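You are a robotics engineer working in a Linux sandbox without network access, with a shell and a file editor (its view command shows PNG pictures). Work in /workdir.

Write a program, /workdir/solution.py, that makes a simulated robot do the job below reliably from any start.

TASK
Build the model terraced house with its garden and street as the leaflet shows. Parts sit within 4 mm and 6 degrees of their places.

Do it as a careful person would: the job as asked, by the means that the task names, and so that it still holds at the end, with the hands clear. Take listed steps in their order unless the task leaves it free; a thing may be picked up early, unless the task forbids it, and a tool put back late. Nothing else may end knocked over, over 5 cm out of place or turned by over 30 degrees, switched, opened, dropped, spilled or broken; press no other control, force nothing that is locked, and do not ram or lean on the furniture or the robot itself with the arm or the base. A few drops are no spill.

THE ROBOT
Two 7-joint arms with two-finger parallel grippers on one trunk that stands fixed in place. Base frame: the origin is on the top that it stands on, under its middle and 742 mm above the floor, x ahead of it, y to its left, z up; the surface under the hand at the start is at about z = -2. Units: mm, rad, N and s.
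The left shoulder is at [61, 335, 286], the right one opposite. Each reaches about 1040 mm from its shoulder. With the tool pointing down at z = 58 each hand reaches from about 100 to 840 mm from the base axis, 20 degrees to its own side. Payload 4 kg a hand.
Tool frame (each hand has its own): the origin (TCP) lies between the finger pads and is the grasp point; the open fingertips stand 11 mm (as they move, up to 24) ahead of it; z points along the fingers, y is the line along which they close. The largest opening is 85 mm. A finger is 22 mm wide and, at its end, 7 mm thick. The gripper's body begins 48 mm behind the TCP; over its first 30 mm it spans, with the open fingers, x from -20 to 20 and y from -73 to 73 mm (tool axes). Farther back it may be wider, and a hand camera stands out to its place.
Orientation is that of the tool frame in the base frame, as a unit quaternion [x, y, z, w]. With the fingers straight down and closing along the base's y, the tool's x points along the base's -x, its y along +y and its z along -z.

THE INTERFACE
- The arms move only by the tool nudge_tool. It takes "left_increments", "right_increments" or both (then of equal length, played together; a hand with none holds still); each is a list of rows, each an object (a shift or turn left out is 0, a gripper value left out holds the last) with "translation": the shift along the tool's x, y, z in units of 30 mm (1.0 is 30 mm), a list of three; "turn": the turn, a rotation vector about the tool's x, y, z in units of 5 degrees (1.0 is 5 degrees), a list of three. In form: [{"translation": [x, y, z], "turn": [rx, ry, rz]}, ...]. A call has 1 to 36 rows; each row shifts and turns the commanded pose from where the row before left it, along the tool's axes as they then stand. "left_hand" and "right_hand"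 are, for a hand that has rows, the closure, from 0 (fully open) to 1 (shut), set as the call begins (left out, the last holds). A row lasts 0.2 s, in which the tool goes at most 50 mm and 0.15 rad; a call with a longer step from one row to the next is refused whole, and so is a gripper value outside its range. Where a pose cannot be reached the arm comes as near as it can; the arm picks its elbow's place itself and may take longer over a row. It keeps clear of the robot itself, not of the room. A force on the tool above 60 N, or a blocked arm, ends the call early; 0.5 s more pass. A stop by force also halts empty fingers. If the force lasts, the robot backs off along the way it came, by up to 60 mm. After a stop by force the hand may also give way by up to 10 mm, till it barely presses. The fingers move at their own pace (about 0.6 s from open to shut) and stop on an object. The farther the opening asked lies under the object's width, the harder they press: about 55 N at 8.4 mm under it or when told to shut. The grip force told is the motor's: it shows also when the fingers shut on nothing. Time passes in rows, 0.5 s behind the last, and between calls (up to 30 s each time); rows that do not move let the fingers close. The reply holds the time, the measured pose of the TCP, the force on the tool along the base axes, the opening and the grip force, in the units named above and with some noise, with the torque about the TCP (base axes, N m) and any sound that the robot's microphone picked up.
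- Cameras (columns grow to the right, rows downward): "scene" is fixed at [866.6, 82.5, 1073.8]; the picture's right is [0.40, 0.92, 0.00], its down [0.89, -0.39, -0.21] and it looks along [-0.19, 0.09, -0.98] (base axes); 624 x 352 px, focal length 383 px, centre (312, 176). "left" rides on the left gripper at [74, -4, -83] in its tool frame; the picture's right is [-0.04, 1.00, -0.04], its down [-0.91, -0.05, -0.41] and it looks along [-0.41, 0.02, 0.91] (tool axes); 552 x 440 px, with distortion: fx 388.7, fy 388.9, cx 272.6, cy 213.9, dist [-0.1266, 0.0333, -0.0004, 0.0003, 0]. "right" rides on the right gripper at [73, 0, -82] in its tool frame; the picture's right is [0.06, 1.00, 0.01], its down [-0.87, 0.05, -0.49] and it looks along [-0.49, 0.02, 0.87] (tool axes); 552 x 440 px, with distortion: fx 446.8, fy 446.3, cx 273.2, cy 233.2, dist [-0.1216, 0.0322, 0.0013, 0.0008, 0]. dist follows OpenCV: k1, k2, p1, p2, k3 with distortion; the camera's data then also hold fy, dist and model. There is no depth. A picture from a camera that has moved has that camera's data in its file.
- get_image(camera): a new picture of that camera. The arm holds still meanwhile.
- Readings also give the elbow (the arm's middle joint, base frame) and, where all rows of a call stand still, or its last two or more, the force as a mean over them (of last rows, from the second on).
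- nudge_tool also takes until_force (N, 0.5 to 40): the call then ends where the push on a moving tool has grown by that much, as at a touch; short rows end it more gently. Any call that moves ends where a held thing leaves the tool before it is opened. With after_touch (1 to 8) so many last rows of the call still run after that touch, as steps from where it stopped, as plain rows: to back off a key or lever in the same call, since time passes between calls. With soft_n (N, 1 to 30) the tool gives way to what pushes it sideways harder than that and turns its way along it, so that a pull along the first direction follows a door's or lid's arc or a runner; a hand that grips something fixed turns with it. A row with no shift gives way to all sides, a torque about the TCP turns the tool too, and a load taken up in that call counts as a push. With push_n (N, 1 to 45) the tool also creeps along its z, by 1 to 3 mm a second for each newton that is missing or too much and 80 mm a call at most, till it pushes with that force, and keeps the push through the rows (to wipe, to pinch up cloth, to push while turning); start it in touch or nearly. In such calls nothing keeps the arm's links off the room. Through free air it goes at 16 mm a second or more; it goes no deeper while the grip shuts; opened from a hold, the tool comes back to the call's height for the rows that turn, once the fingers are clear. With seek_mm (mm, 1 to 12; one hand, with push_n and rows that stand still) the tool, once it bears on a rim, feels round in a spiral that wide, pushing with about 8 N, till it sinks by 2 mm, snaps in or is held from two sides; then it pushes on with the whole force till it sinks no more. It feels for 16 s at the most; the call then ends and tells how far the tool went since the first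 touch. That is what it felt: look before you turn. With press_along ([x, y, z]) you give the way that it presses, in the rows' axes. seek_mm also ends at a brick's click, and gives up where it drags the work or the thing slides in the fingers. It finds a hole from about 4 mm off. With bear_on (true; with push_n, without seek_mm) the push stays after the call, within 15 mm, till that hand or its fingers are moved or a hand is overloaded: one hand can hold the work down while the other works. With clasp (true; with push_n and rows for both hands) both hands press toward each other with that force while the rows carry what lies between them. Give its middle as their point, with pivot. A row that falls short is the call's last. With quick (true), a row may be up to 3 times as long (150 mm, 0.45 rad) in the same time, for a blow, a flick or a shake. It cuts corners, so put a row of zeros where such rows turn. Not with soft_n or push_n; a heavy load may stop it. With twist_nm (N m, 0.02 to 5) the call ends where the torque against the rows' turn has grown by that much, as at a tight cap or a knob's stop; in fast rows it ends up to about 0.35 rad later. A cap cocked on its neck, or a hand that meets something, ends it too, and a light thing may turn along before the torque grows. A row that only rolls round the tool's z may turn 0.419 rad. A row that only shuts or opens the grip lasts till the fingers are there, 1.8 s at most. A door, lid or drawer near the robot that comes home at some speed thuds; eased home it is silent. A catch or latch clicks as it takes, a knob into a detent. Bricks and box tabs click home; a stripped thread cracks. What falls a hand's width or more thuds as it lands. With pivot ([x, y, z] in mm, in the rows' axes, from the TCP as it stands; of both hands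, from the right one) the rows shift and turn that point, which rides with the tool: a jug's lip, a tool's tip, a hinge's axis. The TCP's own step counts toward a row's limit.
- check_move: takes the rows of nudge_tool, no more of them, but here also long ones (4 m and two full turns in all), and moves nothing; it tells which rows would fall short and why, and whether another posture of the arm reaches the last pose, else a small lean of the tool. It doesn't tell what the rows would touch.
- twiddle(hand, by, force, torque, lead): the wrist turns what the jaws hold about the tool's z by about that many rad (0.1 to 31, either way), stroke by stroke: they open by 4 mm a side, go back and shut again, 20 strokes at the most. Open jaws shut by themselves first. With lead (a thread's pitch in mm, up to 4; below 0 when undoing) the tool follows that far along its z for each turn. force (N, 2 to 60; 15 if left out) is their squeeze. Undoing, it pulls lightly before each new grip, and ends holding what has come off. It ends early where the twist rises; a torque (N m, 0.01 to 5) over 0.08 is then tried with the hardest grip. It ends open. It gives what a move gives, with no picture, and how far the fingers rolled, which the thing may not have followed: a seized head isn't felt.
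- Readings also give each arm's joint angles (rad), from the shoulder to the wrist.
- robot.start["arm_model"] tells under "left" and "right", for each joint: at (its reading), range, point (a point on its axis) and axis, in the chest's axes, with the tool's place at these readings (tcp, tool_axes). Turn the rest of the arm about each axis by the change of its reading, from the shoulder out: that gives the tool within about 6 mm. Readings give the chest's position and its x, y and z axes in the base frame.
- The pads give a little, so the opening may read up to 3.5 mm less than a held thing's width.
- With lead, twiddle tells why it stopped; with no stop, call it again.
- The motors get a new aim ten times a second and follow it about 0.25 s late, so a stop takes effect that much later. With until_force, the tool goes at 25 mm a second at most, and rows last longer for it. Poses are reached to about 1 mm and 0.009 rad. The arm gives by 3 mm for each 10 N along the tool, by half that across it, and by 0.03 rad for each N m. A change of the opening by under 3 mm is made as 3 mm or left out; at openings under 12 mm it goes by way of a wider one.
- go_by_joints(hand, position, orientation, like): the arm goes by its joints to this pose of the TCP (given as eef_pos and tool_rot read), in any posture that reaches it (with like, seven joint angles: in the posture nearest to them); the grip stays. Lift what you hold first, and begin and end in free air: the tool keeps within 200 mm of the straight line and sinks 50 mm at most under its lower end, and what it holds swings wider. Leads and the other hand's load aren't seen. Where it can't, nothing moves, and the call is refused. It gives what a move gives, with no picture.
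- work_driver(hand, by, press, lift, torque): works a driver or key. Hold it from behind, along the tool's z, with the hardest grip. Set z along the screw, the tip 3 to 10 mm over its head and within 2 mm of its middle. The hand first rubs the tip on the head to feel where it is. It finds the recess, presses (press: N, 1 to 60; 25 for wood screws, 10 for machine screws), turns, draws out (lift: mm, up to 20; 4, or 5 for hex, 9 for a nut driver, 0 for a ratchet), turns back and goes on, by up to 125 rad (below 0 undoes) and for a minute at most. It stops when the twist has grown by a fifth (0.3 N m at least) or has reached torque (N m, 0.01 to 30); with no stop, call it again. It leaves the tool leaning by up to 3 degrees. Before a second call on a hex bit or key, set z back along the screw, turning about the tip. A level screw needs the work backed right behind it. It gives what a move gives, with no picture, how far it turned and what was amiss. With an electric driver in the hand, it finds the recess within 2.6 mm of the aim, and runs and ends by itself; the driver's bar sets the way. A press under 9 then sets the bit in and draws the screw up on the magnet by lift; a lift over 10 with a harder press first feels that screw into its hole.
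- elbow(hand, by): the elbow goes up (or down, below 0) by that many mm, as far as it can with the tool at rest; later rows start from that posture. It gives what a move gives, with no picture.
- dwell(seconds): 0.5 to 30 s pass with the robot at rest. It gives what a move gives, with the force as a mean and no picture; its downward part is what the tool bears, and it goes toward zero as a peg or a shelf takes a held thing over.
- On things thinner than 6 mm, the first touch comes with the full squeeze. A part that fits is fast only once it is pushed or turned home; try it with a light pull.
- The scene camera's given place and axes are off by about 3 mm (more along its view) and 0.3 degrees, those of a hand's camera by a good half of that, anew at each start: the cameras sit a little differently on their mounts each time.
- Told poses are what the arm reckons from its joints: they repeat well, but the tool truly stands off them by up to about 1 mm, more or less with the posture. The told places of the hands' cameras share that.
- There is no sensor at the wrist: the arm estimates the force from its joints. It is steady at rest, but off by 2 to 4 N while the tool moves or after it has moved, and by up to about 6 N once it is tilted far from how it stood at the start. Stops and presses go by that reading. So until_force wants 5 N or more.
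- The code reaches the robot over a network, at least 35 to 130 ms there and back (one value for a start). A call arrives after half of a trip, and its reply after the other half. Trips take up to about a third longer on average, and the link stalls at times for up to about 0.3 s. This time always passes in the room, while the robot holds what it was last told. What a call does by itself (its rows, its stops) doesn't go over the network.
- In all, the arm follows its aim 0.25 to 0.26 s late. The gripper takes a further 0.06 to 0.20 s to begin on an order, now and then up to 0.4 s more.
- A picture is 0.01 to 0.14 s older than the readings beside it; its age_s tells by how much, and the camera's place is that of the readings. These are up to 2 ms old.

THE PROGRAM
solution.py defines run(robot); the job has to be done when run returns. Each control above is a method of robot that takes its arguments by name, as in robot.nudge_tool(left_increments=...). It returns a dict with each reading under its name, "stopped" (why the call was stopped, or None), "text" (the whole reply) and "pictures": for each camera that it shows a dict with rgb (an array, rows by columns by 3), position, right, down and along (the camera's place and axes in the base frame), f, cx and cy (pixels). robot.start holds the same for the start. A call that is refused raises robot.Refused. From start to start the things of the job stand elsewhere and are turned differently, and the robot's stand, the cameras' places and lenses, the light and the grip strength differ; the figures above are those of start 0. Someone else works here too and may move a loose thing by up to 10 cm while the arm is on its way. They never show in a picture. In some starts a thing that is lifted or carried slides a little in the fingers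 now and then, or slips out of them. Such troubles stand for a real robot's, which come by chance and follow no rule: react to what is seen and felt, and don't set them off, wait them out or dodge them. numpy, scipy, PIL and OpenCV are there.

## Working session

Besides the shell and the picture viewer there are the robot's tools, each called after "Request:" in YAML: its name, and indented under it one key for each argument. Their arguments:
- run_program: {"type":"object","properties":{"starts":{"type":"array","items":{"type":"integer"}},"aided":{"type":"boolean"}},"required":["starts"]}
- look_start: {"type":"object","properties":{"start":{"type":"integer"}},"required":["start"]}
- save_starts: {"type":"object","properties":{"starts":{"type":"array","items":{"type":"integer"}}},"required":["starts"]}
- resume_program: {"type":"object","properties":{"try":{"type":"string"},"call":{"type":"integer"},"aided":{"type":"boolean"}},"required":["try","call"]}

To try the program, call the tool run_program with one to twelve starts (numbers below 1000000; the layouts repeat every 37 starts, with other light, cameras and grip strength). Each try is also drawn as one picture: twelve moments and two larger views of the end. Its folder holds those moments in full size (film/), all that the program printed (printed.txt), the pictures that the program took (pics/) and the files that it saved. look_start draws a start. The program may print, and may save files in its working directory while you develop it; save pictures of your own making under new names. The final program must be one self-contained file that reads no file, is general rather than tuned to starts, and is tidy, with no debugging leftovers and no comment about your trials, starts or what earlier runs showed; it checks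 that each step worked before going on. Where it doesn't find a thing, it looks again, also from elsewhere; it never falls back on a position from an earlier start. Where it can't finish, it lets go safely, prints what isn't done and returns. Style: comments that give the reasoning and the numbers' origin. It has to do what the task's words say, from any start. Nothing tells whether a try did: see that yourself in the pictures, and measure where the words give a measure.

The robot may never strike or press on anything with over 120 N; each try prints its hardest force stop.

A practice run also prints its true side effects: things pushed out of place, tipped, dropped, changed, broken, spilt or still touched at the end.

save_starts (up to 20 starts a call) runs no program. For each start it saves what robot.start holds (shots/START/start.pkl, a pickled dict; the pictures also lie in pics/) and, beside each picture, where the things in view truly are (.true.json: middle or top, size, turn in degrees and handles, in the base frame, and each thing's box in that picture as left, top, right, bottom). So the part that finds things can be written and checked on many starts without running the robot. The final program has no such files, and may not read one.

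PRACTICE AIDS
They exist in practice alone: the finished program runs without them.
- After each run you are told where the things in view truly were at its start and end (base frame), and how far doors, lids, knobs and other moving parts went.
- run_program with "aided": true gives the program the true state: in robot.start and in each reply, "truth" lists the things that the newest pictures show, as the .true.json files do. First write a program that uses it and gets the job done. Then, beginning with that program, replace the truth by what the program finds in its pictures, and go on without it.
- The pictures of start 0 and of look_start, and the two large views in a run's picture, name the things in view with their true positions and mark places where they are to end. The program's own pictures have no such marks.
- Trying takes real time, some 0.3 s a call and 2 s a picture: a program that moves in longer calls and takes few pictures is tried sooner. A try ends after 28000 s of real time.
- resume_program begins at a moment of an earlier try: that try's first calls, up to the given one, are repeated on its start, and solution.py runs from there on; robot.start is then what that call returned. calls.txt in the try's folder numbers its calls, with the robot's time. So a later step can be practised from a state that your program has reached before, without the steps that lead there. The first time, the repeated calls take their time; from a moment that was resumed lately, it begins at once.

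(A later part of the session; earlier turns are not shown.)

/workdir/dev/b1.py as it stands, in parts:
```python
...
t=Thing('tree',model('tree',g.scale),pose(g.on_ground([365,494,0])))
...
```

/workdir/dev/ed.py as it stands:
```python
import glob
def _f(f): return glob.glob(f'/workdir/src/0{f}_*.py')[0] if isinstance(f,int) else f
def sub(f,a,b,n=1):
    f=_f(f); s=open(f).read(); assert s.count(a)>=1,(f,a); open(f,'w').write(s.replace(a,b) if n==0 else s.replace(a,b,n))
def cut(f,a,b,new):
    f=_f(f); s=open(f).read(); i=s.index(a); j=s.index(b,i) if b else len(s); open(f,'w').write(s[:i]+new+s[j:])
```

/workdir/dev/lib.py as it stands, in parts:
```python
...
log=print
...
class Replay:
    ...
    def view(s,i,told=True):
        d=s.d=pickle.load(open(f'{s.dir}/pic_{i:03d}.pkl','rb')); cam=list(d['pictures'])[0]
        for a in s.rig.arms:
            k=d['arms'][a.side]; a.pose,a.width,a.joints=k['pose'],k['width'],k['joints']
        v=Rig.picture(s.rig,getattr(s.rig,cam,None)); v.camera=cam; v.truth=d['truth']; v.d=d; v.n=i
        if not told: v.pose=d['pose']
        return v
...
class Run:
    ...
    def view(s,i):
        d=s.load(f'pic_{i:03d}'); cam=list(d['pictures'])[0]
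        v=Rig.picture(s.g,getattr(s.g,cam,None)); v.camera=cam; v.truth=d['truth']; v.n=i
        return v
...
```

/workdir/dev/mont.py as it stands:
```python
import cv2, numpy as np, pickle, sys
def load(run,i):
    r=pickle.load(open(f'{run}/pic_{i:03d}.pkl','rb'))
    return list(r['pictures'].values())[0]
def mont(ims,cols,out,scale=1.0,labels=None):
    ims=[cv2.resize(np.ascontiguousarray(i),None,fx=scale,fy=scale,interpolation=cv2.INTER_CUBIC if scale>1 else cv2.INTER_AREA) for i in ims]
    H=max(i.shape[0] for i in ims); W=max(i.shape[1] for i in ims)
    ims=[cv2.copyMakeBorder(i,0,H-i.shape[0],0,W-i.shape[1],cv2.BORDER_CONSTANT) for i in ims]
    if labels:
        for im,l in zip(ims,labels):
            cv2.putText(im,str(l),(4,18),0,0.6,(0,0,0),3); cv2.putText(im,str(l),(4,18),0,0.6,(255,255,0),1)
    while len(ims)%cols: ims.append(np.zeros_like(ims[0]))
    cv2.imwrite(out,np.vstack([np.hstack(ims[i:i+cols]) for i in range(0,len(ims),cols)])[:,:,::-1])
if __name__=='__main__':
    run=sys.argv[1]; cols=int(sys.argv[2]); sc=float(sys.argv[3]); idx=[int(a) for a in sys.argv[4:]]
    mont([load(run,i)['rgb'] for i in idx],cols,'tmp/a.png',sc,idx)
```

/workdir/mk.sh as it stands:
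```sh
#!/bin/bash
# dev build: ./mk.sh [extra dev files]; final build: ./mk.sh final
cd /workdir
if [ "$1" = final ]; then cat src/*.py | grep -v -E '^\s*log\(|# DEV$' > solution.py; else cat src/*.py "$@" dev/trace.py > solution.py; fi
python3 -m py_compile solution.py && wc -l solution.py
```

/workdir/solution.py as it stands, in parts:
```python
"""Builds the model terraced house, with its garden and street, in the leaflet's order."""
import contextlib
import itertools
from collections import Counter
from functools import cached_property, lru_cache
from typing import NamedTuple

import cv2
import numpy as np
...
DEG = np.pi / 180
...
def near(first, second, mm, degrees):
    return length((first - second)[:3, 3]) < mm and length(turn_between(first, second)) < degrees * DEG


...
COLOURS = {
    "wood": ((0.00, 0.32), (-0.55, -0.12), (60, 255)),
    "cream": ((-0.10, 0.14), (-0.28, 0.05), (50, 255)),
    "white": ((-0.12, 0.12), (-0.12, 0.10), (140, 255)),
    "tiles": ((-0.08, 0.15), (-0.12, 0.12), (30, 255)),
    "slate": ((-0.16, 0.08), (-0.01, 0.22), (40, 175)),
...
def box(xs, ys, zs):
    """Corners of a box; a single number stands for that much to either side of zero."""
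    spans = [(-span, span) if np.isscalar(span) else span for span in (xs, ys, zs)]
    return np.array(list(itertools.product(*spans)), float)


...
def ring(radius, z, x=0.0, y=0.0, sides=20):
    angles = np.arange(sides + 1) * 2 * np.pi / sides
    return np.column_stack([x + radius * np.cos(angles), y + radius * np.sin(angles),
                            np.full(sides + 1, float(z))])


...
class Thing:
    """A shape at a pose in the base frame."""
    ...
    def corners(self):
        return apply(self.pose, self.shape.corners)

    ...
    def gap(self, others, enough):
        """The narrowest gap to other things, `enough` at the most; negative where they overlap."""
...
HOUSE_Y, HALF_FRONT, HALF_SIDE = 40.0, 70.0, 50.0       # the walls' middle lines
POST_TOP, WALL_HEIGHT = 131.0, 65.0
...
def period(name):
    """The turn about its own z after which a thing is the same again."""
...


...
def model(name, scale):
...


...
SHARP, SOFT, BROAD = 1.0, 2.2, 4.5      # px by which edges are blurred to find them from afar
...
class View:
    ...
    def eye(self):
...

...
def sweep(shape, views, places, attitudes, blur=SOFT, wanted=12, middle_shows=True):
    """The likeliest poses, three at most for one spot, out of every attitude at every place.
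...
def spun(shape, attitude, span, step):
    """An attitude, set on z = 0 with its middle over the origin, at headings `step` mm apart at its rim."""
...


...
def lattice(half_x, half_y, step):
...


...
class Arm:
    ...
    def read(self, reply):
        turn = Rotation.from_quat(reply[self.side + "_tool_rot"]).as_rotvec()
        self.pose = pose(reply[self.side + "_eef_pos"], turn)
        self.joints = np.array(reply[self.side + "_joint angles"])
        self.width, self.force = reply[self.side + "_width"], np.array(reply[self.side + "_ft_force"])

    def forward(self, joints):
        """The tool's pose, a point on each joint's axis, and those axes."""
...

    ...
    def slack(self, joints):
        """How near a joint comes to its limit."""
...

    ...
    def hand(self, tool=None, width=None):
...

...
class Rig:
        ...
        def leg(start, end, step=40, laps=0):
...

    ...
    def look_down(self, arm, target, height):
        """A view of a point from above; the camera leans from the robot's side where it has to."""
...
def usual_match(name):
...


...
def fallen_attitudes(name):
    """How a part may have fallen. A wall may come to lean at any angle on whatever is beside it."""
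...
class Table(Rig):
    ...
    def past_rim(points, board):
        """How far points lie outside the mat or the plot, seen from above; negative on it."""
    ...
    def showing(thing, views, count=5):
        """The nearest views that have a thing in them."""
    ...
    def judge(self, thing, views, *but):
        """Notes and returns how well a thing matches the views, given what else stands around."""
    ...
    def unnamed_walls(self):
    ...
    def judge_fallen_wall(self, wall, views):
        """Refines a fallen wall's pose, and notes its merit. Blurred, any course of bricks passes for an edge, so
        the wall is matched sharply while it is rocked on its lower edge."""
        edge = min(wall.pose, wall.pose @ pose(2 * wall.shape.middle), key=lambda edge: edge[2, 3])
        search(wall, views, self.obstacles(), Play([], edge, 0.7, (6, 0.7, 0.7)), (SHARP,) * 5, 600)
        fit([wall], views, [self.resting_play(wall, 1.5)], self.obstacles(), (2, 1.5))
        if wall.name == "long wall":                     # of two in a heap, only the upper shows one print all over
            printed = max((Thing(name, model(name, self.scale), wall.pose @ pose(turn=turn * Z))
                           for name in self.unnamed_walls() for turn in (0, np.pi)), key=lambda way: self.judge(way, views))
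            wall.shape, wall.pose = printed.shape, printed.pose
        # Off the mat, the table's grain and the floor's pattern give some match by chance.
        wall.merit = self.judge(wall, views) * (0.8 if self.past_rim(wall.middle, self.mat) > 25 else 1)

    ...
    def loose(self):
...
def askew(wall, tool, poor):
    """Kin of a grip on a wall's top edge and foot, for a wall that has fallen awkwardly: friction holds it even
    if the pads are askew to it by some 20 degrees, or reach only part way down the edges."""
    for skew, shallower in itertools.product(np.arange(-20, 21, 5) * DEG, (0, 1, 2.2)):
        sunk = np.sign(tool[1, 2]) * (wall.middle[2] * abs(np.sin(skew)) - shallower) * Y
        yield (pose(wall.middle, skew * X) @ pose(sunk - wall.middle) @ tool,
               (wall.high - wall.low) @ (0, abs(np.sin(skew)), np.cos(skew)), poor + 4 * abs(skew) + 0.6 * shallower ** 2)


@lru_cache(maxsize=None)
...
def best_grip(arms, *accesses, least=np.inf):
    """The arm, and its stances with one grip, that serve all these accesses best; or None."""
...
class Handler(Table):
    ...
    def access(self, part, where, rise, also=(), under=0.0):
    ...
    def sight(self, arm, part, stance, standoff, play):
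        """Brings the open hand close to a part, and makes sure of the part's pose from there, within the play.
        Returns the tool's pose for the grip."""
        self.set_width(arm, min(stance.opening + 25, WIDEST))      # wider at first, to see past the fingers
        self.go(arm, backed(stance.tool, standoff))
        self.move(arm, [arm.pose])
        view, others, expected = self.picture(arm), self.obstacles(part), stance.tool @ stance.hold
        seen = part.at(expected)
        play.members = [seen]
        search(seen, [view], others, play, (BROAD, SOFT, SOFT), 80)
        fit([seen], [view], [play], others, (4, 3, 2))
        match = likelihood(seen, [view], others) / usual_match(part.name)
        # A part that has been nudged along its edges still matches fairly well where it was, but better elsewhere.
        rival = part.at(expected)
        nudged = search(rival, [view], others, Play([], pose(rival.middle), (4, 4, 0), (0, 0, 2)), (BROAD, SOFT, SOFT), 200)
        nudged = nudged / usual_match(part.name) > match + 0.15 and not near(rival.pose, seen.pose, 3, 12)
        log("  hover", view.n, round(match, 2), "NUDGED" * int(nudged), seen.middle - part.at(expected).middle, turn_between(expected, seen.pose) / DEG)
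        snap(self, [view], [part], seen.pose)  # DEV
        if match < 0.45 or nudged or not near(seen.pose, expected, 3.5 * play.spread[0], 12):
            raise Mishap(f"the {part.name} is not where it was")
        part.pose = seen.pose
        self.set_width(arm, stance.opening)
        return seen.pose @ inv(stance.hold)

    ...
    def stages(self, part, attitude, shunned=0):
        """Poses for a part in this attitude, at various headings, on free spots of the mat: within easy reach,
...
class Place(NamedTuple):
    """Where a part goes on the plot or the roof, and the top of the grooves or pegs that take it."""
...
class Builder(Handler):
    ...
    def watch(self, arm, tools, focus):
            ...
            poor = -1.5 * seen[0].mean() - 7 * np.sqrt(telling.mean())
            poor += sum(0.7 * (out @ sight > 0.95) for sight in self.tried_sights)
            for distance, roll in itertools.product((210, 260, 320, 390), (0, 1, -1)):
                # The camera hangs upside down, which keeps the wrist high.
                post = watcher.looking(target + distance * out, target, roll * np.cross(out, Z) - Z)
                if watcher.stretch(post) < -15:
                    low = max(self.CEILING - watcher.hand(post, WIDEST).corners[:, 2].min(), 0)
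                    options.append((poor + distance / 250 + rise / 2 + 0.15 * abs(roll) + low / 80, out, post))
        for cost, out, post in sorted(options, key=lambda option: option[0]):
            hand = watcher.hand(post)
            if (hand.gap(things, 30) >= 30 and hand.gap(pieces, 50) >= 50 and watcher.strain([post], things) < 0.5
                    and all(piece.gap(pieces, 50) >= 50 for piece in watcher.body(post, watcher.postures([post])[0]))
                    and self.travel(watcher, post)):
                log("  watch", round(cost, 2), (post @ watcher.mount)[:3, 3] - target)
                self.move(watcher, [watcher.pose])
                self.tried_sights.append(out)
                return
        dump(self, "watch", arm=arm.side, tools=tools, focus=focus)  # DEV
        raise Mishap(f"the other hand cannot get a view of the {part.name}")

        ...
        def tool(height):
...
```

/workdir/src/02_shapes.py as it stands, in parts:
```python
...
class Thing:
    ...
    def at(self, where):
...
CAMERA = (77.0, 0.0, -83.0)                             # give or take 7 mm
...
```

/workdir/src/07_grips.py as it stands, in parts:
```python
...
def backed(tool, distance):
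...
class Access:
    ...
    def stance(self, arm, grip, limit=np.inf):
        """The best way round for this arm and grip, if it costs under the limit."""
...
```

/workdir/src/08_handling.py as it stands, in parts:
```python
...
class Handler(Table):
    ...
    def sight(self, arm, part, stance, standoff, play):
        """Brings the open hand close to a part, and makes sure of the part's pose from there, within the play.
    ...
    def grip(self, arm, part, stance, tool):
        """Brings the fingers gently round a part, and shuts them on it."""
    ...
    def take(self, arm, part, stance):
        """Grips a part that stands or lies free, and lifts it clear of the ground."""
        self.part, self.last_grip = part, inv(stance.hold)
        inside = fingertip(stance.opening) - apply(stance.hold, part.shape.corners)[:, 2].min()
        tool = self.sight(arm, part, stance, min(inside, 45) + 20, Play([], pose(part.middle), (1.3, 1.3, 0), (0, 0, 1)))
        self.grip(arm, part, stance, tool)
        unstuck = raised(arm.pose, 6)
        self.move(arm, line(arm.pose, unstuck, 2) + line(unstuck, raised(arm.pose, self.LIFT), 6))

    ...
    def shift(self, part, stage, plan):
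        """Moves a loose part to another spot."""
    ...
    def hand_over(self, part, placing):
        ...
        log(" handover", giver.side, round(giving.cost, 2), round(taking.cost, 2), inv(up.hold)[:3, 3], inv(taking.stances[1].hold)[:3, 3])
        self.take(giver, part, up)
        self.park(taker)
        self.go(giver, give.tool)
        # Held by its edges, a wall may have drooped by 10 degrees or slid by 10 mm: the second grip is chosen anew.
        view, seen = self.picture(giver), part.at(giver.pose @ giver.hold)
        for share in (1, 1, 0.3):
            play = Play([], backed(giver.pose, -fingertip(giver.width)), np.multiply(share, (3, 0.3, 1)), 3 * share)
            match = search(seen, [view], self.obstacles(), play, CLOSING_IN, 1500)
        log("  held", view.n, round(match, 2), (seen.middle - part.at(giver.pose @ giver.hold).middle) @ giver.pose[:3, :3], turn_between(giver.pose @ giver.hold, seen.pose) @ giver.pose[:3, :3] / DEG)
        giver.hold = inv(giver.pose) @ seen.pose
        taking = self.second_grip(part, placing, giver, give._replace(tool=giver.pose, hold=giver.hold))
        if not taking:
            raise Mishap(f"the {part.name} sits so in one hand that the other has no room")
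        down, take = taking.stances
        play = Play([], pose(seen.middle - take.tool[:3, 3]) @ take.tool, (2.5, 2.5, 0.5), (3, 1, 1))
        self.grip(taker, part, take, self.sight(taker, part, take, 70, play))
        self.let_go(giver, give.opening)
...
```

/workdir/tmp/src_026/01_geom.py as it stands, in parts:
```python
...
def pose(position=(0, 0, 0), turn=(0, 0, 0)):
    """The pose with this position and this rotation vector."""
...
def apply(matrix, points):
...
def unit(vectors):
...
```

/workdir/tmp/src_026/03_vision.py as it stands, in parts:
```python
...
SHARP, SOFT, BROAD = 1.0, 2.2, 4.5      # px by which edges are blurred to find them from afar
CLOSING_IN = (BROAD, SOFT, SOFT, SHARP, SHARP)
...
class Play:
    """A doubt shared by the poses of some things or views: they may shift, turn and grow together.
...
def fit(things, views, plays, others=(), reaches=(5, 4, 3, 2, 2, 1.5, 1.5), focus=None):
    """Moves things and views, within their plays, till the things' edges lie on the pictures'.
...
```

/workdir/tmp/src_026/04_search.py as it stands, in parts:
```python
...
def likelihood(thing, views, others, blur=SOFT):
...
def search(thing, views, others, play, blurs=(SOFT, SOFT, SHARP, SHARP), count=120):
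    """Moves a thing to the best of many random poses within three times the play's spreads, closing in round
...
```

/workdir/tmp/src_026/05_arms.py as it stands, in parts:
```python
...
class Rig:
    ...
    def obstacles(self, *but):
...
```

```bash
cd /workdir && grep "hover" runs/030_start95/log.txt | sed 's/  */ /g' | cut -c1-150; cd dev; cat sn.py | head -20; python3 sn.py 030_start95 20 33 46 59 78 2>&1 | tail -3
```

```text
[428 715s] hover 1 1.07 [ 0.19 -0.3 0. ] [0. 0. 0.2]
[452 760s] hover 3 1.32 [-1.41 0.98 0. ] [-0. 0. 0.26]
[537 917s] hover 18 1.2 [-0.53 0.87 0. ] [0. 0. 0.01]
[559 982s] hover 20 0.83 [-2.72 -7.78 0. ] [-0. -0. -0.48]
[619 1074s] hover 33 0.93 [-2.64 -7.33 0. ] [ 0. -0. -0.43]
[680 1176s] hover 46 0.9 [-2.13 -6.6 -0. ] [-0. -0. -0.69]
[740 1276s] hover 59 0.75 [-1.84 -4.56 0. ] [ 0. 0. -0.17]
[800 1377s] hover 72 0.8 [-1.88 -3.74 0. ] [ 0. 0. -0.15]
[826 1451s] hover 74 1.34 [ 1.65 -1.69 0. ] [ 0. 0. -0.14]
[848 1500s] hover 76 1.37 [0.02 1.04 0. ] [ 0. -0. -1.16]
[871 1546s] hover 78 0.03 [-2.84 -2.3 0. ] [ 0. -0. 1.63]
[933 1630s] hover 91 0.77 [-0.42 -2.27 0. ] [-0. 0. 0.24]
[957 1670s] hover 93 1.39 [0.99 3.38 0. ] [-0. 0. 0.92]
[995 1743s] hover 101 1.11 [-1.29 -0.41 0. ] [ 0. 0. -0.12]
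# python3 dev/sn.py RUN [-r radius] idx...  : overlay of the fitted things at a measure
from lib import *
args=sys.argv[2:]; R=None
if args[0]=='-r': R=float(args[1]); args=args[2:]
r=Run(sys.argv[1]); ims=[]
for i in map(int,args):
    s=pickle.load(open(f'{r.dir}/snap_{i:03d}.pkl','rb'))
    for n,p in s['views']:
        v=r.view(n); v.pose=p
        for t,(_,q) in zip(r.g.things,s['things']): t.pose=q
        T=[r.g.things[k] for k in s['drawn']]
        c=Thing('c',Shape([(box(R,R,R),'wood')]),T[0].pose) if R else Thing('c',Shape([(T[0].shape.corners*(1.25,1,1.2)-(0,0,20),'wood')]),T[0].pose)
        ims.append(overlay(v,T,r.g.things,crop=c,size=600))
mont(ims,2,'/workdir/tmp/a.png')
```

View /workdir/tmp/a.png

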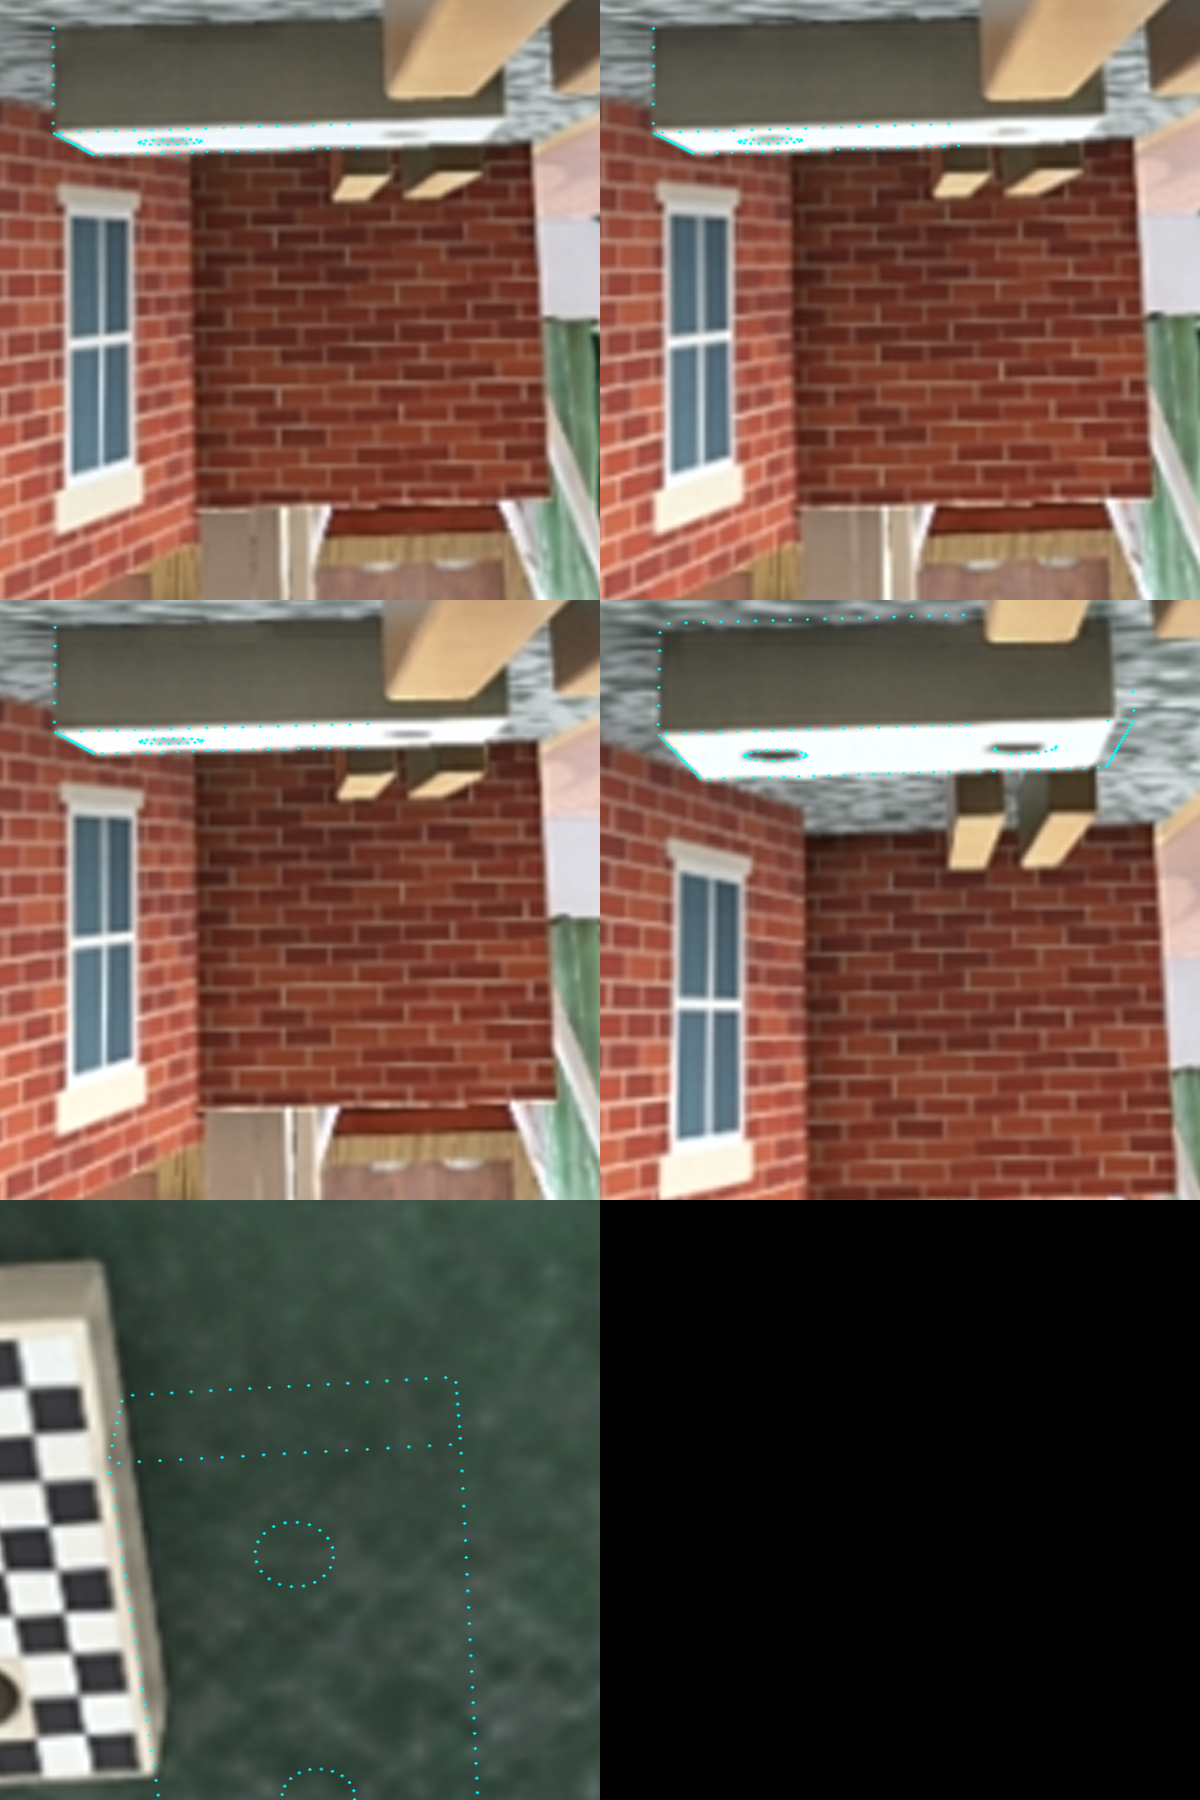

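```bash
cd /workdir/dev && python3 - <<'E'
from ed import *
sub(8,'''        tool = self.sight(arm, part, stance, min(inside, 45) + 20, Play([], pose(part.middle), (1.3, 1.3, 0), (0, 0, 1)))
        self.grip(arm, part, stance, tool)
''','''        # The ground gives the part's height; but to a camera that looks from low down, an error in that is a long shift.
        doubt = max(1.3 - 2 * unit(apply(stance.tool, CAMERA) - part.middle)[2], 0)
        play = Play([], pose(part.middle), (1.3, 1.3, doubt), (0, 0, 1))
        self.grip(arm, part, stance, self.sight(arm, part, stance, min(inside, 45) + 20, play))
''')
sub(8,'''            match = search(seen, [view], self.obstacles(), play, CLOSING_IN, 1500)
        log("  held", view.n, round(match, 2), ''','''            search(seen, [view], self.obstacles(), play, CLOSING_IN, 1500)
        log("  held", view.n, ''')
E
cat > h3.py <<'E'
import lib
from lib import *
r=Run('030_start95'); g=r.g
for i in (20,33,46,59,72,74,76,91,93):
    v=r.view(i); arm=v.arm; part=[t for t in g.things if t.name=='path'][0]; others=g.obstacles(part)
    sz=unit(apply(backed(arm.pose,-35),CAMERA)-part.middle)[2]; doubt=max(1.3-2*sz,0)
    seen=part.at(part.pose); play=Play([seen],pose(part.middle),(1.3,1.3,doubt),(0,0,1))
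    search(seen,[v],others,play,(BROAD,SOFT,SOFT),80); fit([seen],[v],[play],others,(4,3,2))
    print(i,round(sz,2),seen.middle-part.middle,round(likelihood(seen,[v],others)/0.6,2))
E
python3 h3.py
```

```text
20 -0.02 [-1.13 -0.89 -0.69] 0.84
33 -0.02 [-1.08 -0.82 -0.72] 1.01
46 -0.02 [-0.79 -0.85 -0.57] 0.92
59 0.07 [-0.7   0.09 -0.86] 0.95
72 0.06 [-0.89  0.25 -0.73] 0.96
74 0.93 [ 1.65 -1.69  0.  ] 1.34
76 1.0 [0.02 1.04 0.  ] 1.37
91 0.22 [-0.72  0.47 -0.96] 0.86
93 0.96 [0.99 3.38 0.  ] 1.4
```

```bash
cd /workdir && ./mk.sh final && (python3 -m pyflakes solution.py 2>&1 | head); awk 'length>120' solution.py | wc -l; awk 'length>125{print FILENAME": "FNR": "length}' solution.py; python3 - <<'E'
import ast,re,collections
s=open('/workdir/solution.py').read(); t=ast.parse(s)
names=collections.Counter(re.findall(r'[A-Za-z_]\w*',s))
for n in ast.walk(t):
    if isinstance(n,(ast.FunctionDef,ast.ClassDef)):
        uses=sum(1 for m in ast.walk(t) if isinstance(m,ast.Name) and m.id==n.name or isinstance(m,ast.Attribute) and m.attr==n.name)
        if not uses and not n.name.startswith('__'): print('unused def',n.name)
    if isinstance(n,ast.FunctionDef):
        st={m.id for m in ast.walk(n) if isinstance(m,ast.Name) and isinstance(m.ctx,ast.Store)}|{a.arg for a in n.args.args}
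        ld={m.id for m in ast.walk(n) if isinstance(m,ast.Name) and isinstance(m.ctx,ast.Load)}
        for x in st-ld-{'_','self'}: print('unused local',n.name,x)
top={m.id for n in t.body if isinstance(n,ast.Assign) for m in ast.walk(n) if isinstance(m,ast.Name) and isinstance(m.ctx,ast.Store)}
ld={m.id for m in ast.walk(t) if isinstance(m,ast.Name) and isinstance(m.ctx,ast.Load)}
print('unused globals',top-ld)
ast_={m.attr for m in ast.walk(t) if isinstance(m,ast.Attribute) and isinstance(m.ctx,ast.Store)}; al={m.attr for m in ast.walk(t) if isinstance(m,ast.Attribute) and isinstance(m.ctx,ast.Load)}
print('unused attrs',ast_-al)
import builtins
df={n.name for n in ast.walk(t) if isinstance(n,(ast.FunctionDef,ast.ClassDef))}|{m.id for m in ast.walk(t) if isinstance(m,ast.Name) and isinstance(m.ctx,ast.Store)}|{a.arg for a in ast.walk(t) if isinstance(a,ast.arg)}|{(a.asname or a.name) for a in ast.walk(t) if isinstance(a,ast.alias)}|{h.name for h in ast.walk(t) if isinstance(h,ast.ExceptHandler)}
print('undefined',ld-df-set(dir(builtins)))
print([l for l in s.split('\n') if re.search(r'\b(log|dump|snap)\(|\.n\b|DEV',l) and 'np.log' not in l])
E
grep -n -i "run \|trial\b\|start\b" solution.py | grep "#\|\"\"\"" | cut -c1-160
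```

```text
2312 solution.py
python3.13: No module named pyflakes
27
solution.py: 1292: 128
solution.py: 1395: 131
solution.py: 1485: 127
solution.py: 2007: 126
solution.py: 2215: 126
unused def run
unused local watch cost
unused globals set()
unused attrs {'force'}
undefined set()
['# Colours as ranges of log(red / green), log(blue / green) and brightness. They are wide enough for', '        """Against any wall and in any light, a pane\'s log(blue / red) is higher by 0.3 or more. This is how much of']
678:    """For each trial pose: the sums of edge agreement, edge weight, colour likeness and colour weight
995:        # The told axes are a little off too. At rest the hand faces the other way than at the start, and
```

```bash
cd /workdir && for f in src/*.py; do grep -n -v -E '^\s*log\(|# DEV$' $f | awk -v f=${f:5:1} '{l=$0; sub(/^[0-9]+:/,"",l); if (length(l)>120) print f":"$0}'; done
```

```text
2:241:    rest = [box(8, (width / 2 + 7.1, width / 2 + 13.5), (-50, -7)), box(7, (width / 2 + 1, width / 2 + 13.5), (-50, -36.6))]
2:349:                         (turned([(4, 20), (9, 24), (12.6, 29), (14.7, 40), (12.7, 54), (7.8, 65), (1.5, 70)]), "leaf")]),
5:83:        slack, aside = min(0.05, self.slack(joints) - 0.02), max(self.aside, np.abs(self.forward(joints)[1][:, 1]).max() + 5)
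5:273:            out, across = leg(arm.pose, first, 12), [first] + leg(first, up) + leg(up, over, laps=laps) + leg(over, last, 30)
6:57:        trials = sweep(shape, views, lattice(*half_sides, step) + middle, spun(shape, np.eye(4), period(name), 1.4 * step),
6:100:            way.merit = search(way, views, [plot], Play([], way.pose, (7 * spread, 7 * spread, 0), (0, 0, spread)), rounds, 300)
6:167:                thing.merit = search(thing, self.showing(thing, views), others, play, (SOFT,) * 3, 50) / usual_match(name)
6:179:        thing.merit = (match(thing.pose[None], SHARP)[0] + match(thing.pose[None], SOFT)[0]) / 2 / usual_match(thing.name)
6:196:                           for name in self.unnamed_walls() for turn in (0, np.pi)), key=lambda way: self.judge(way, views))
6:203:        trials = [thing.at(pose(thing.middle, tilt) @ pose(-thing.middle) @ thing.pose) for tilt in ring(25 * DEG, 0, sides=6)[1:]]
6:264:                yield np.log(view.rgb[v, u] + 10.0), np.array(list(COLOURS))[shape.spot_colours[shown]], area[shown].sum()
6:295:            wall.pose = max(wall.pose, wall.pose @ pose(turn=np.pi * Z), key=lambda way: self.judge(wall.at(way), views, wall))
6:304:                views.append(self.look_down(arm, apply(self.mat.pose, ways * (x, y, 0) * (1 + wider)), 335 * (1 + wider)))
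7:43:               (wall.high - wall.low) @ (0, abs(np.sin(skew)), np.cos(skew)), poor + 4 * abs(skew) + 0.6 * shallower ** 2)
8:39:        nudged = search(rival, [view], others, Play([], pose(rival.middle), (4, 4, 0), (0, 0, 2)), (BROAD, SOFT, SOFT), 200)
8:78:        # The ground gives the part's height; but to a camera that looks from low down, an error in that is a long shift.
8:117:        taken, spots = KDTree(taken[taken[:, 2] > self.mat.pose[2, 3] + 3, :2]), spots[self.past_rim(spots, self.plot) > 0]
8:168:            options = [(stage, 0, [placing]) for stage in lying] + options + [(stage, 4, [placing]) for stage in standing]
8:170:                options, lying = [], [stage for side in fallen_attitudes(part.name)[:4] for stage in self.stages(part, side)]
9:17:    return [*[Place("plain wall", (side * HALF_FRONT, HOUSE_Y, height), POST_TOP, heading=np.pi / 2) for side in (1, -1)],
9:18:            Place(front, (0, HOUSE_Y - HALF_SIDE, height), POST_TOP), Place(back, (0, HOUSE_Y + HALF_SIDE, height), POST_TOP)]
9:115:        match = search(host, [own], self.things, Play([], pose(arm.pose[:3, 3]), (1.8, 1.8, 0), (0, 0, 0.4)), CLOSING_IN, 80)
9:147:        slides = [(mm * way, 1.6, handicap) for mm, handicap in ((4.5, 0.88), (11, 0.8)) for way in (-Z, arm.pose[:3, 2])]
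9:211:        if any(arm.hand(tool(height)).gap(self.obstacles(), 0) < -0.5 for height in np.linspace(3, depth + self.POISE, 6)):
9:236:        parts = sorted((part for part in self.loose() if part.name == place.name), key=lambda part: -part.corners[:, 2].max())
9:251:            plans = {part: best_grip(self.arms, placing, self.access(part, part.pose, self.LIFT), least=ideal.cost + 3.5)
9:286:        if self.part in self.loose() and self.part.name == place.name and self.past_rim(self.part.middle, self.plot) < 0:
```

```bash
cd /workdir/dev && python3 - <<'E'
from ed import *
sub(1,'''"""Builds the model terraced house, with its garden and street, in the leaflet's order."""''',
'''"""Builds the model terraced house, with its garden and street, in the leaflet's order.

Every thing has a small solid model, and is found by matching that model's edges and colours to
pictures. A survey with the hands' cameras places the plot, the mat and all the parts. Then, for each
part, a grip is chosen that suits both where it lies and where it goes; one hand holds it over its
grooves or pegs while both hands' cameras measure how far off it is; it is lowered by feel, let go,
and looked at. After a mishap the robot looks round afresh and begins that part again.
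"""''')
sub(2,'''    rest = [box(8, (width / 2 + 7.1, width / 2 + 13.5), (-50, -7)), box(7, (width / 2 + 1, width / 2 + 13.5), (-50, -36.6))]
''','''    rest = [box(8, (width / 2 + 7.1, width / 2 + 13.5), (-50, -7)),
            box(7, (width / 2 + 1, width / 2 + 13.5), (-50, -36.6))]
''')
sub(2,'''(7.8, 65), (1.5, 70)]), "leaf")]),''','''(7.8, 65), (1.5, 70)]),
                          "leaf")]),''')
sub(5,'''        slack, aside = min(0.05, self.slack(joints) - 0.02), max(self.aside, np.abs(self.forward(joints)[1][:, 1]).max() + 5)
''','''        slack = min(0.05, self.slack(joints) - 0.02)
        aside = max(self.aside, np.abs(self.forward(joints)[1][:, 1]).max() + 5)
''')
sub(5,'''            out, across = leg(arm.pose, first, 12), [first] + leg(first, up) + leg(up, over, laps=laps) + leg(over, last, 30)
''','''            out = leg(arm.pose, first, 12)
            across = [first] + leg(first, up) + leg(up, over, laps=laps) + leg(over, last, 30)
''')
sub(5,'''        self.width, self.force = reply[self.side + "_width"], np.array(reply[self.side + "_ft_force"])
''','''        self.width = reply[self.side + "_width"]
        self.force = np.array(reply[self.side + "_ft_force"])  # DEV
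''')
sub(6,'''        trials = sweep(shape, views, lattice(*half_sides, step) + middle, spun(shape, np.eye(4), period(name), 1.4 * step),
                       SOFT if step < 10 and len(views) == 1 else BROAD, wanted=8, middle_shows=name == "leaflet")
''','''        places, attitudes = lattice(*half_sides, step) + middle, spun(shape, np.eye(4), period(name), 1.4 * step)
        trials = sweep(shape, views, places, attitudes, SOFT if step < 10 and len(views) == 1 else BROAD,
                       wanted=8, middle_shows=name == "leaflet")
''')
sub(6,'''            way.merit = search(way, views, [plot], Play([], way.pose, (7 * spread, 7 * spread, 0), (0, 0, spread)), rounds, 300)
''','''            play = Play([], way.pose, (7 * spread, 7 * spread, 0), (0, 0, spread))
            way.merit = search(way, views, [plot], play, rounds, 300)
''')
sub(6,'''                thing.merit = search(thing, self.showing(thing, views), others, play, (SOFT,) * 3, 50) / usual_match(name)
''','''                match = search(thing, self.showing(thing, views), others, play, (SOFT,) * 3, 50)
                thing.merit = match / usual_match(name)
''')
sub(6,'''        thing.merit = (match(thing.pose[None], SHARP)[0] + match(thing.pose[None], SOFT)[0]) / 2 / usual_match(thing.name)
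''','''        thing.merit = np.mean([match(thing.pose[None], blur) for blur in (SHARP, SOFT)]) / usual_match(thing.name)
''')
sub(6,'''            printed = max((Thing(name, model(name, self.scale), wall.pose @ pose(turn=turn * Z))
                           for name in self.unnamed_walls() for turn in (0, np.pi)), key=lambda way: self.judge(way, views))
''','''            ways = [Thing(name, model(name, self.scale), wall.pose @ pose(turn=turn * Z))
                    for name in self.unnamed_walls() for turn in (0, np.pi)]
            printed = max(ways, key=lambda way: self.judge(way, views))
''')
sub(6,'''        trials = [thing.at(pose(thing.middle, tilt) @ pose(-thing.middle) @ thing.pose) for tilt in ring(25 * DEG, 0, sides=6)[1:]]
''','''        trials = [thing.at(pose(thing.middle, tilt) @ pose(-thing.middle) @ thing.pose)
                  for tilt in ring(25 * DEG, 0, sides=6)[1:]]
''')
sub(6,'''                yield np.log(view.rgb[v, u] + 10.0), np.array(list(COLOURS))[shape.spot_colours[shown]], area[shown].sum()
''','''                colours = np.array(list(COLOURS))[shape.spot_colours[shown]]
                yield np.log(view.rgb[v, u] + 10.0), colours, area[shown].sum()
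''')
sub(6,'''            wall.pose = max(wall.pose, wall.pose @ pose(turn=np.pi * Z), key=lambda way: self.judge(wall.at(way), views, wall))
''','''            wall.pose = max(wall.pose, wall.pose @ pose(turn=np.pi * Z),
                            key=lambda way: self.judge(wall.at(way), views, wall))
''')
sub(6,'''                views.append(self.look_down(arm, apply(self.mat.pose, ways * (x, y, 0) * (1 + wider)), 335 * (1 + wider)))
''','''                target = apply(self.mat.pose, ways * (x, y, 0) * (1 + wider))
                views.append(self.look_down(arm, target, 335 * (1 + wider)))
''')
sub(7,'''        yield (pose(wall.middle, skew * X) @ pose(sunk - wall.middle) @ tool,
               (wall.high - wall.low) @ (0, abs(np.sin(skew)), np.cos(skew)), poor + 4 * abs(skew) + 0.6 * shallower ** 2)
''','''        yield (pose(wall.middle, skew * X) @ pose(sunk - wall.middle) @ tool,
               (wall.high - wall.low) @ (0, abs(np.sin(skew)), np.cos(skew)),
               poor + 4 * abs(skew) + 0.6 * shallower ** 2)
''')
sub(8,'''        rival = part.at(expected)
        nudged = search(rival, [view], others, Play([], pose(rival.middle), (4, 4, 0), (0, 0, 2)), (BROAD, SOFT, SOFT), 200)
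        nudged = nudged / usual_match(part.name) > match + 0.15 and not near(rival.pose, seen.pose, 3, 12)
''','''        rival = part.at(expected)
        wider = Play([], pose(rival.middle), (4, 4, 0), (0, 0, 2))
        rival.merit = search(rival, [view], others, wider, (BROAD, SOFT, SOFT), 200) / usual_match(part.name)
        nudged = rival.merit > match + 0.15 and not near(rival.pose, seen.pose, 3, 12)
''')
sub(8,'''        # The ground gives the part's height; but to a camera that looks from low down, an error in that is a long shift.
''','''        # The ground gives the part's height; but seen from low down, an error in that would pass for a long shift.
''')
sub(8,'''        taken, spots = KDTree(taken[taken[:, 2] > self.mat.pose[2, 3] + 3, :2]), spots[self.past_rim(spots, self.plot) > 0]
''','''        taken = KDTree(taken[taken[:, 2] > self.mat.pose[2, 3] + 3, :2])
        spots = spots[self.past_rim(spots, self.plot) > 0]
''')
sub(8,'''            options = [(stage, 0, [placing]) for stage in lying] + options + [(stage, 4, [placing]) for stage in standing]
            if part.pose[2, 2] < -0.7:                   # no grip turns it right over, so it goes on its side first
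                options, lying = [], [stage for side in fallen_attitudes(part.name)[:4] for stage in self.stages(part, side)]
''','''            options = [(stage, 0, [placing]) for stage in lying] + options
            options += [(stage, 4, [placing]) for stage in standing]
            if part.pose[2, 2] < -0.7:                   # no grip turns it right over, so it goes on its side first
                lying = [stage for side in fallen_attitudes(part.name)[:4] for stage in self.stages(part, side)]
                options = []
''')
sub(9,'''    return [*[Place("plain wall", (side * HALF_FRONT, HOUSE_Y, height), POST_TOP, heading=np.pi / 2) for side in (1, -1)],
            Place(front, (0, HOUSE_Y - HALF_SIDE, height), POST_TOP), Place(back, (0, HOUSE_Y + HALF_SIDE, height), POST_TOP)]
''','''    return [Place("plain wall", (HALF_FRONT, HOUSE_Y, height), POST_TOP, heading=np.pi / 2),
            Place("plain wall", (-HALF_FRONT, HOUSE_Y, height), POST_TOP, heading=np.pi / 2),
            Place(front, (0, HOUSE_Y - HALF_SIDE, height), POST_TOP),
            Place(back, (0, HOUSE_Y + HALF_SIDE, height), POST_TOP)]
''')
sub(9,'''        match = search(host, [own], self.things, Play([], pose(arm.pose[:3, 3]), (1.8, 1.8, 0), (0, 0, 0.4)), CLOSING_IN, 80)
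''','''        play = Play([], pose(arm.pose[:3, 3]), (1.8, 1.8, 0), (0, 0, 0.4))
        match = search(host, [own], self.things, play, CLOSING_IN, 80)
''')
sub(9,'''        slides = [(mm * way, 1.6, handicap) for mm, handicap in ((4.5, 0.88), (11, 0.8)) for way in (-Z, arm.pose[:3, 2])]
''','''        slides = [(mm * way, 1.6, handicap) for mm, handicap in ((4.5, 0.88), (11, 0.8))
                  for way in (-Z, arm.pose[:3, 2])]
''')
sub(9,'''        if any(arm.hand(tool(height)).gap(self.obstacles(), 0) < -0.5 for height in np.linspace(3, depth + self.POISE, 6)):
''','''        way_down = [arm.hand(tool(height)) for height in np.linspace(3, depth + self.POISE, 6)]
        if any(hand.gap(self.obstacles(), 0) < -0.5 for hand in way_down):
''')
sub(9,'''        parts = sorted((part for part in self.loose() if part.name == place.name), key=lambda part: -part.corners[:, 2].max())
''','''        parts = sorted((part for part in self.loose() if part.name == place.name),
                       key=lambda part: -part.corners[:, 2].max())
''')
sub(9,'''            plans = {part: best_grip(self.arms, placing, self.access(part, part.pose, self.LIFT), least=ideal.cost + 3.5)
                     for part in parts}
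''','''            plans = {part: best_grip(self.arms, placing, self.access(part, part.pose, self.LIFT),
                                     least=ideal.cost + 3.5) for part in parts}
''')
sub(9,'''        if self.part in self.loose() and self.part.name == place.name and self.past_rim(self.part.middle, self.plot) < 0:
''','''        if (self.part in self.loose() and self.part.name == place.name
                and self.past_rim(self.part.middle, self.plot) < 0):
''')
sub(9,'''        for cost, out, post in sorted(options''','''        for _, out, post in sorted(options''')
sub(9,'''log("  watch", round(cost, 2), ''','''log("  watch", round(_, 2), ''')
E
cd .. && for f in src/*.py; do echo "$f: head blank $(head -3 $f | grep -c '^$') tail blank $(tail -2 $f | grep -c '^$')"; done; ./mk.sh final; awk 'length>120' solution.py | wc -l; awk 'BEGIN{b=0} /^$/{b++; next} {if (b>2) print NR": "b; b=0}' solution.py; grep -n -B3 '^# -----' solution.py | grep -A3 -v '^[0-9]*[-:]\(# -----.*\)\?$' | head -0
```

```text
src/01_geom.py: head blank 1 tail blank 1
src/02_shapes.py: head blank 1 tail blank 1
src/03_vision.py: head blank 1 tail blank 1
src/04_search.py: head blank 2 tail blank 0
src/05_arms.py: head blank 2 tail blank 0
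src/06_finder.py: head blank 2 tail blank 0
src/07_grips.py: head blank 2 tail blank 0
src/08_handling.py: head blank 2 tail blank 0
src/09_build.py: head blank 2 tail blank 0
2343 solution.py
0
682: 3
```

```bash
cd /workdir && sed -i '$ d' src/03_vision.py && tail -2 src/03_vision.py && ./mk.sh final && awk 'BEGIN{b=0} /^$/{b++; next} {if (b>2) print NR": "b; b=0}' solution.py; ./mk.sh; df -h /workdir | tail -1
```

```text
        for play, part in zip(plays, step.reshape(-1, 7)):
            play.take(part)
2342 solution.py
2407 solution.py
/dev/vda        252G   21G   61G  25% /
```

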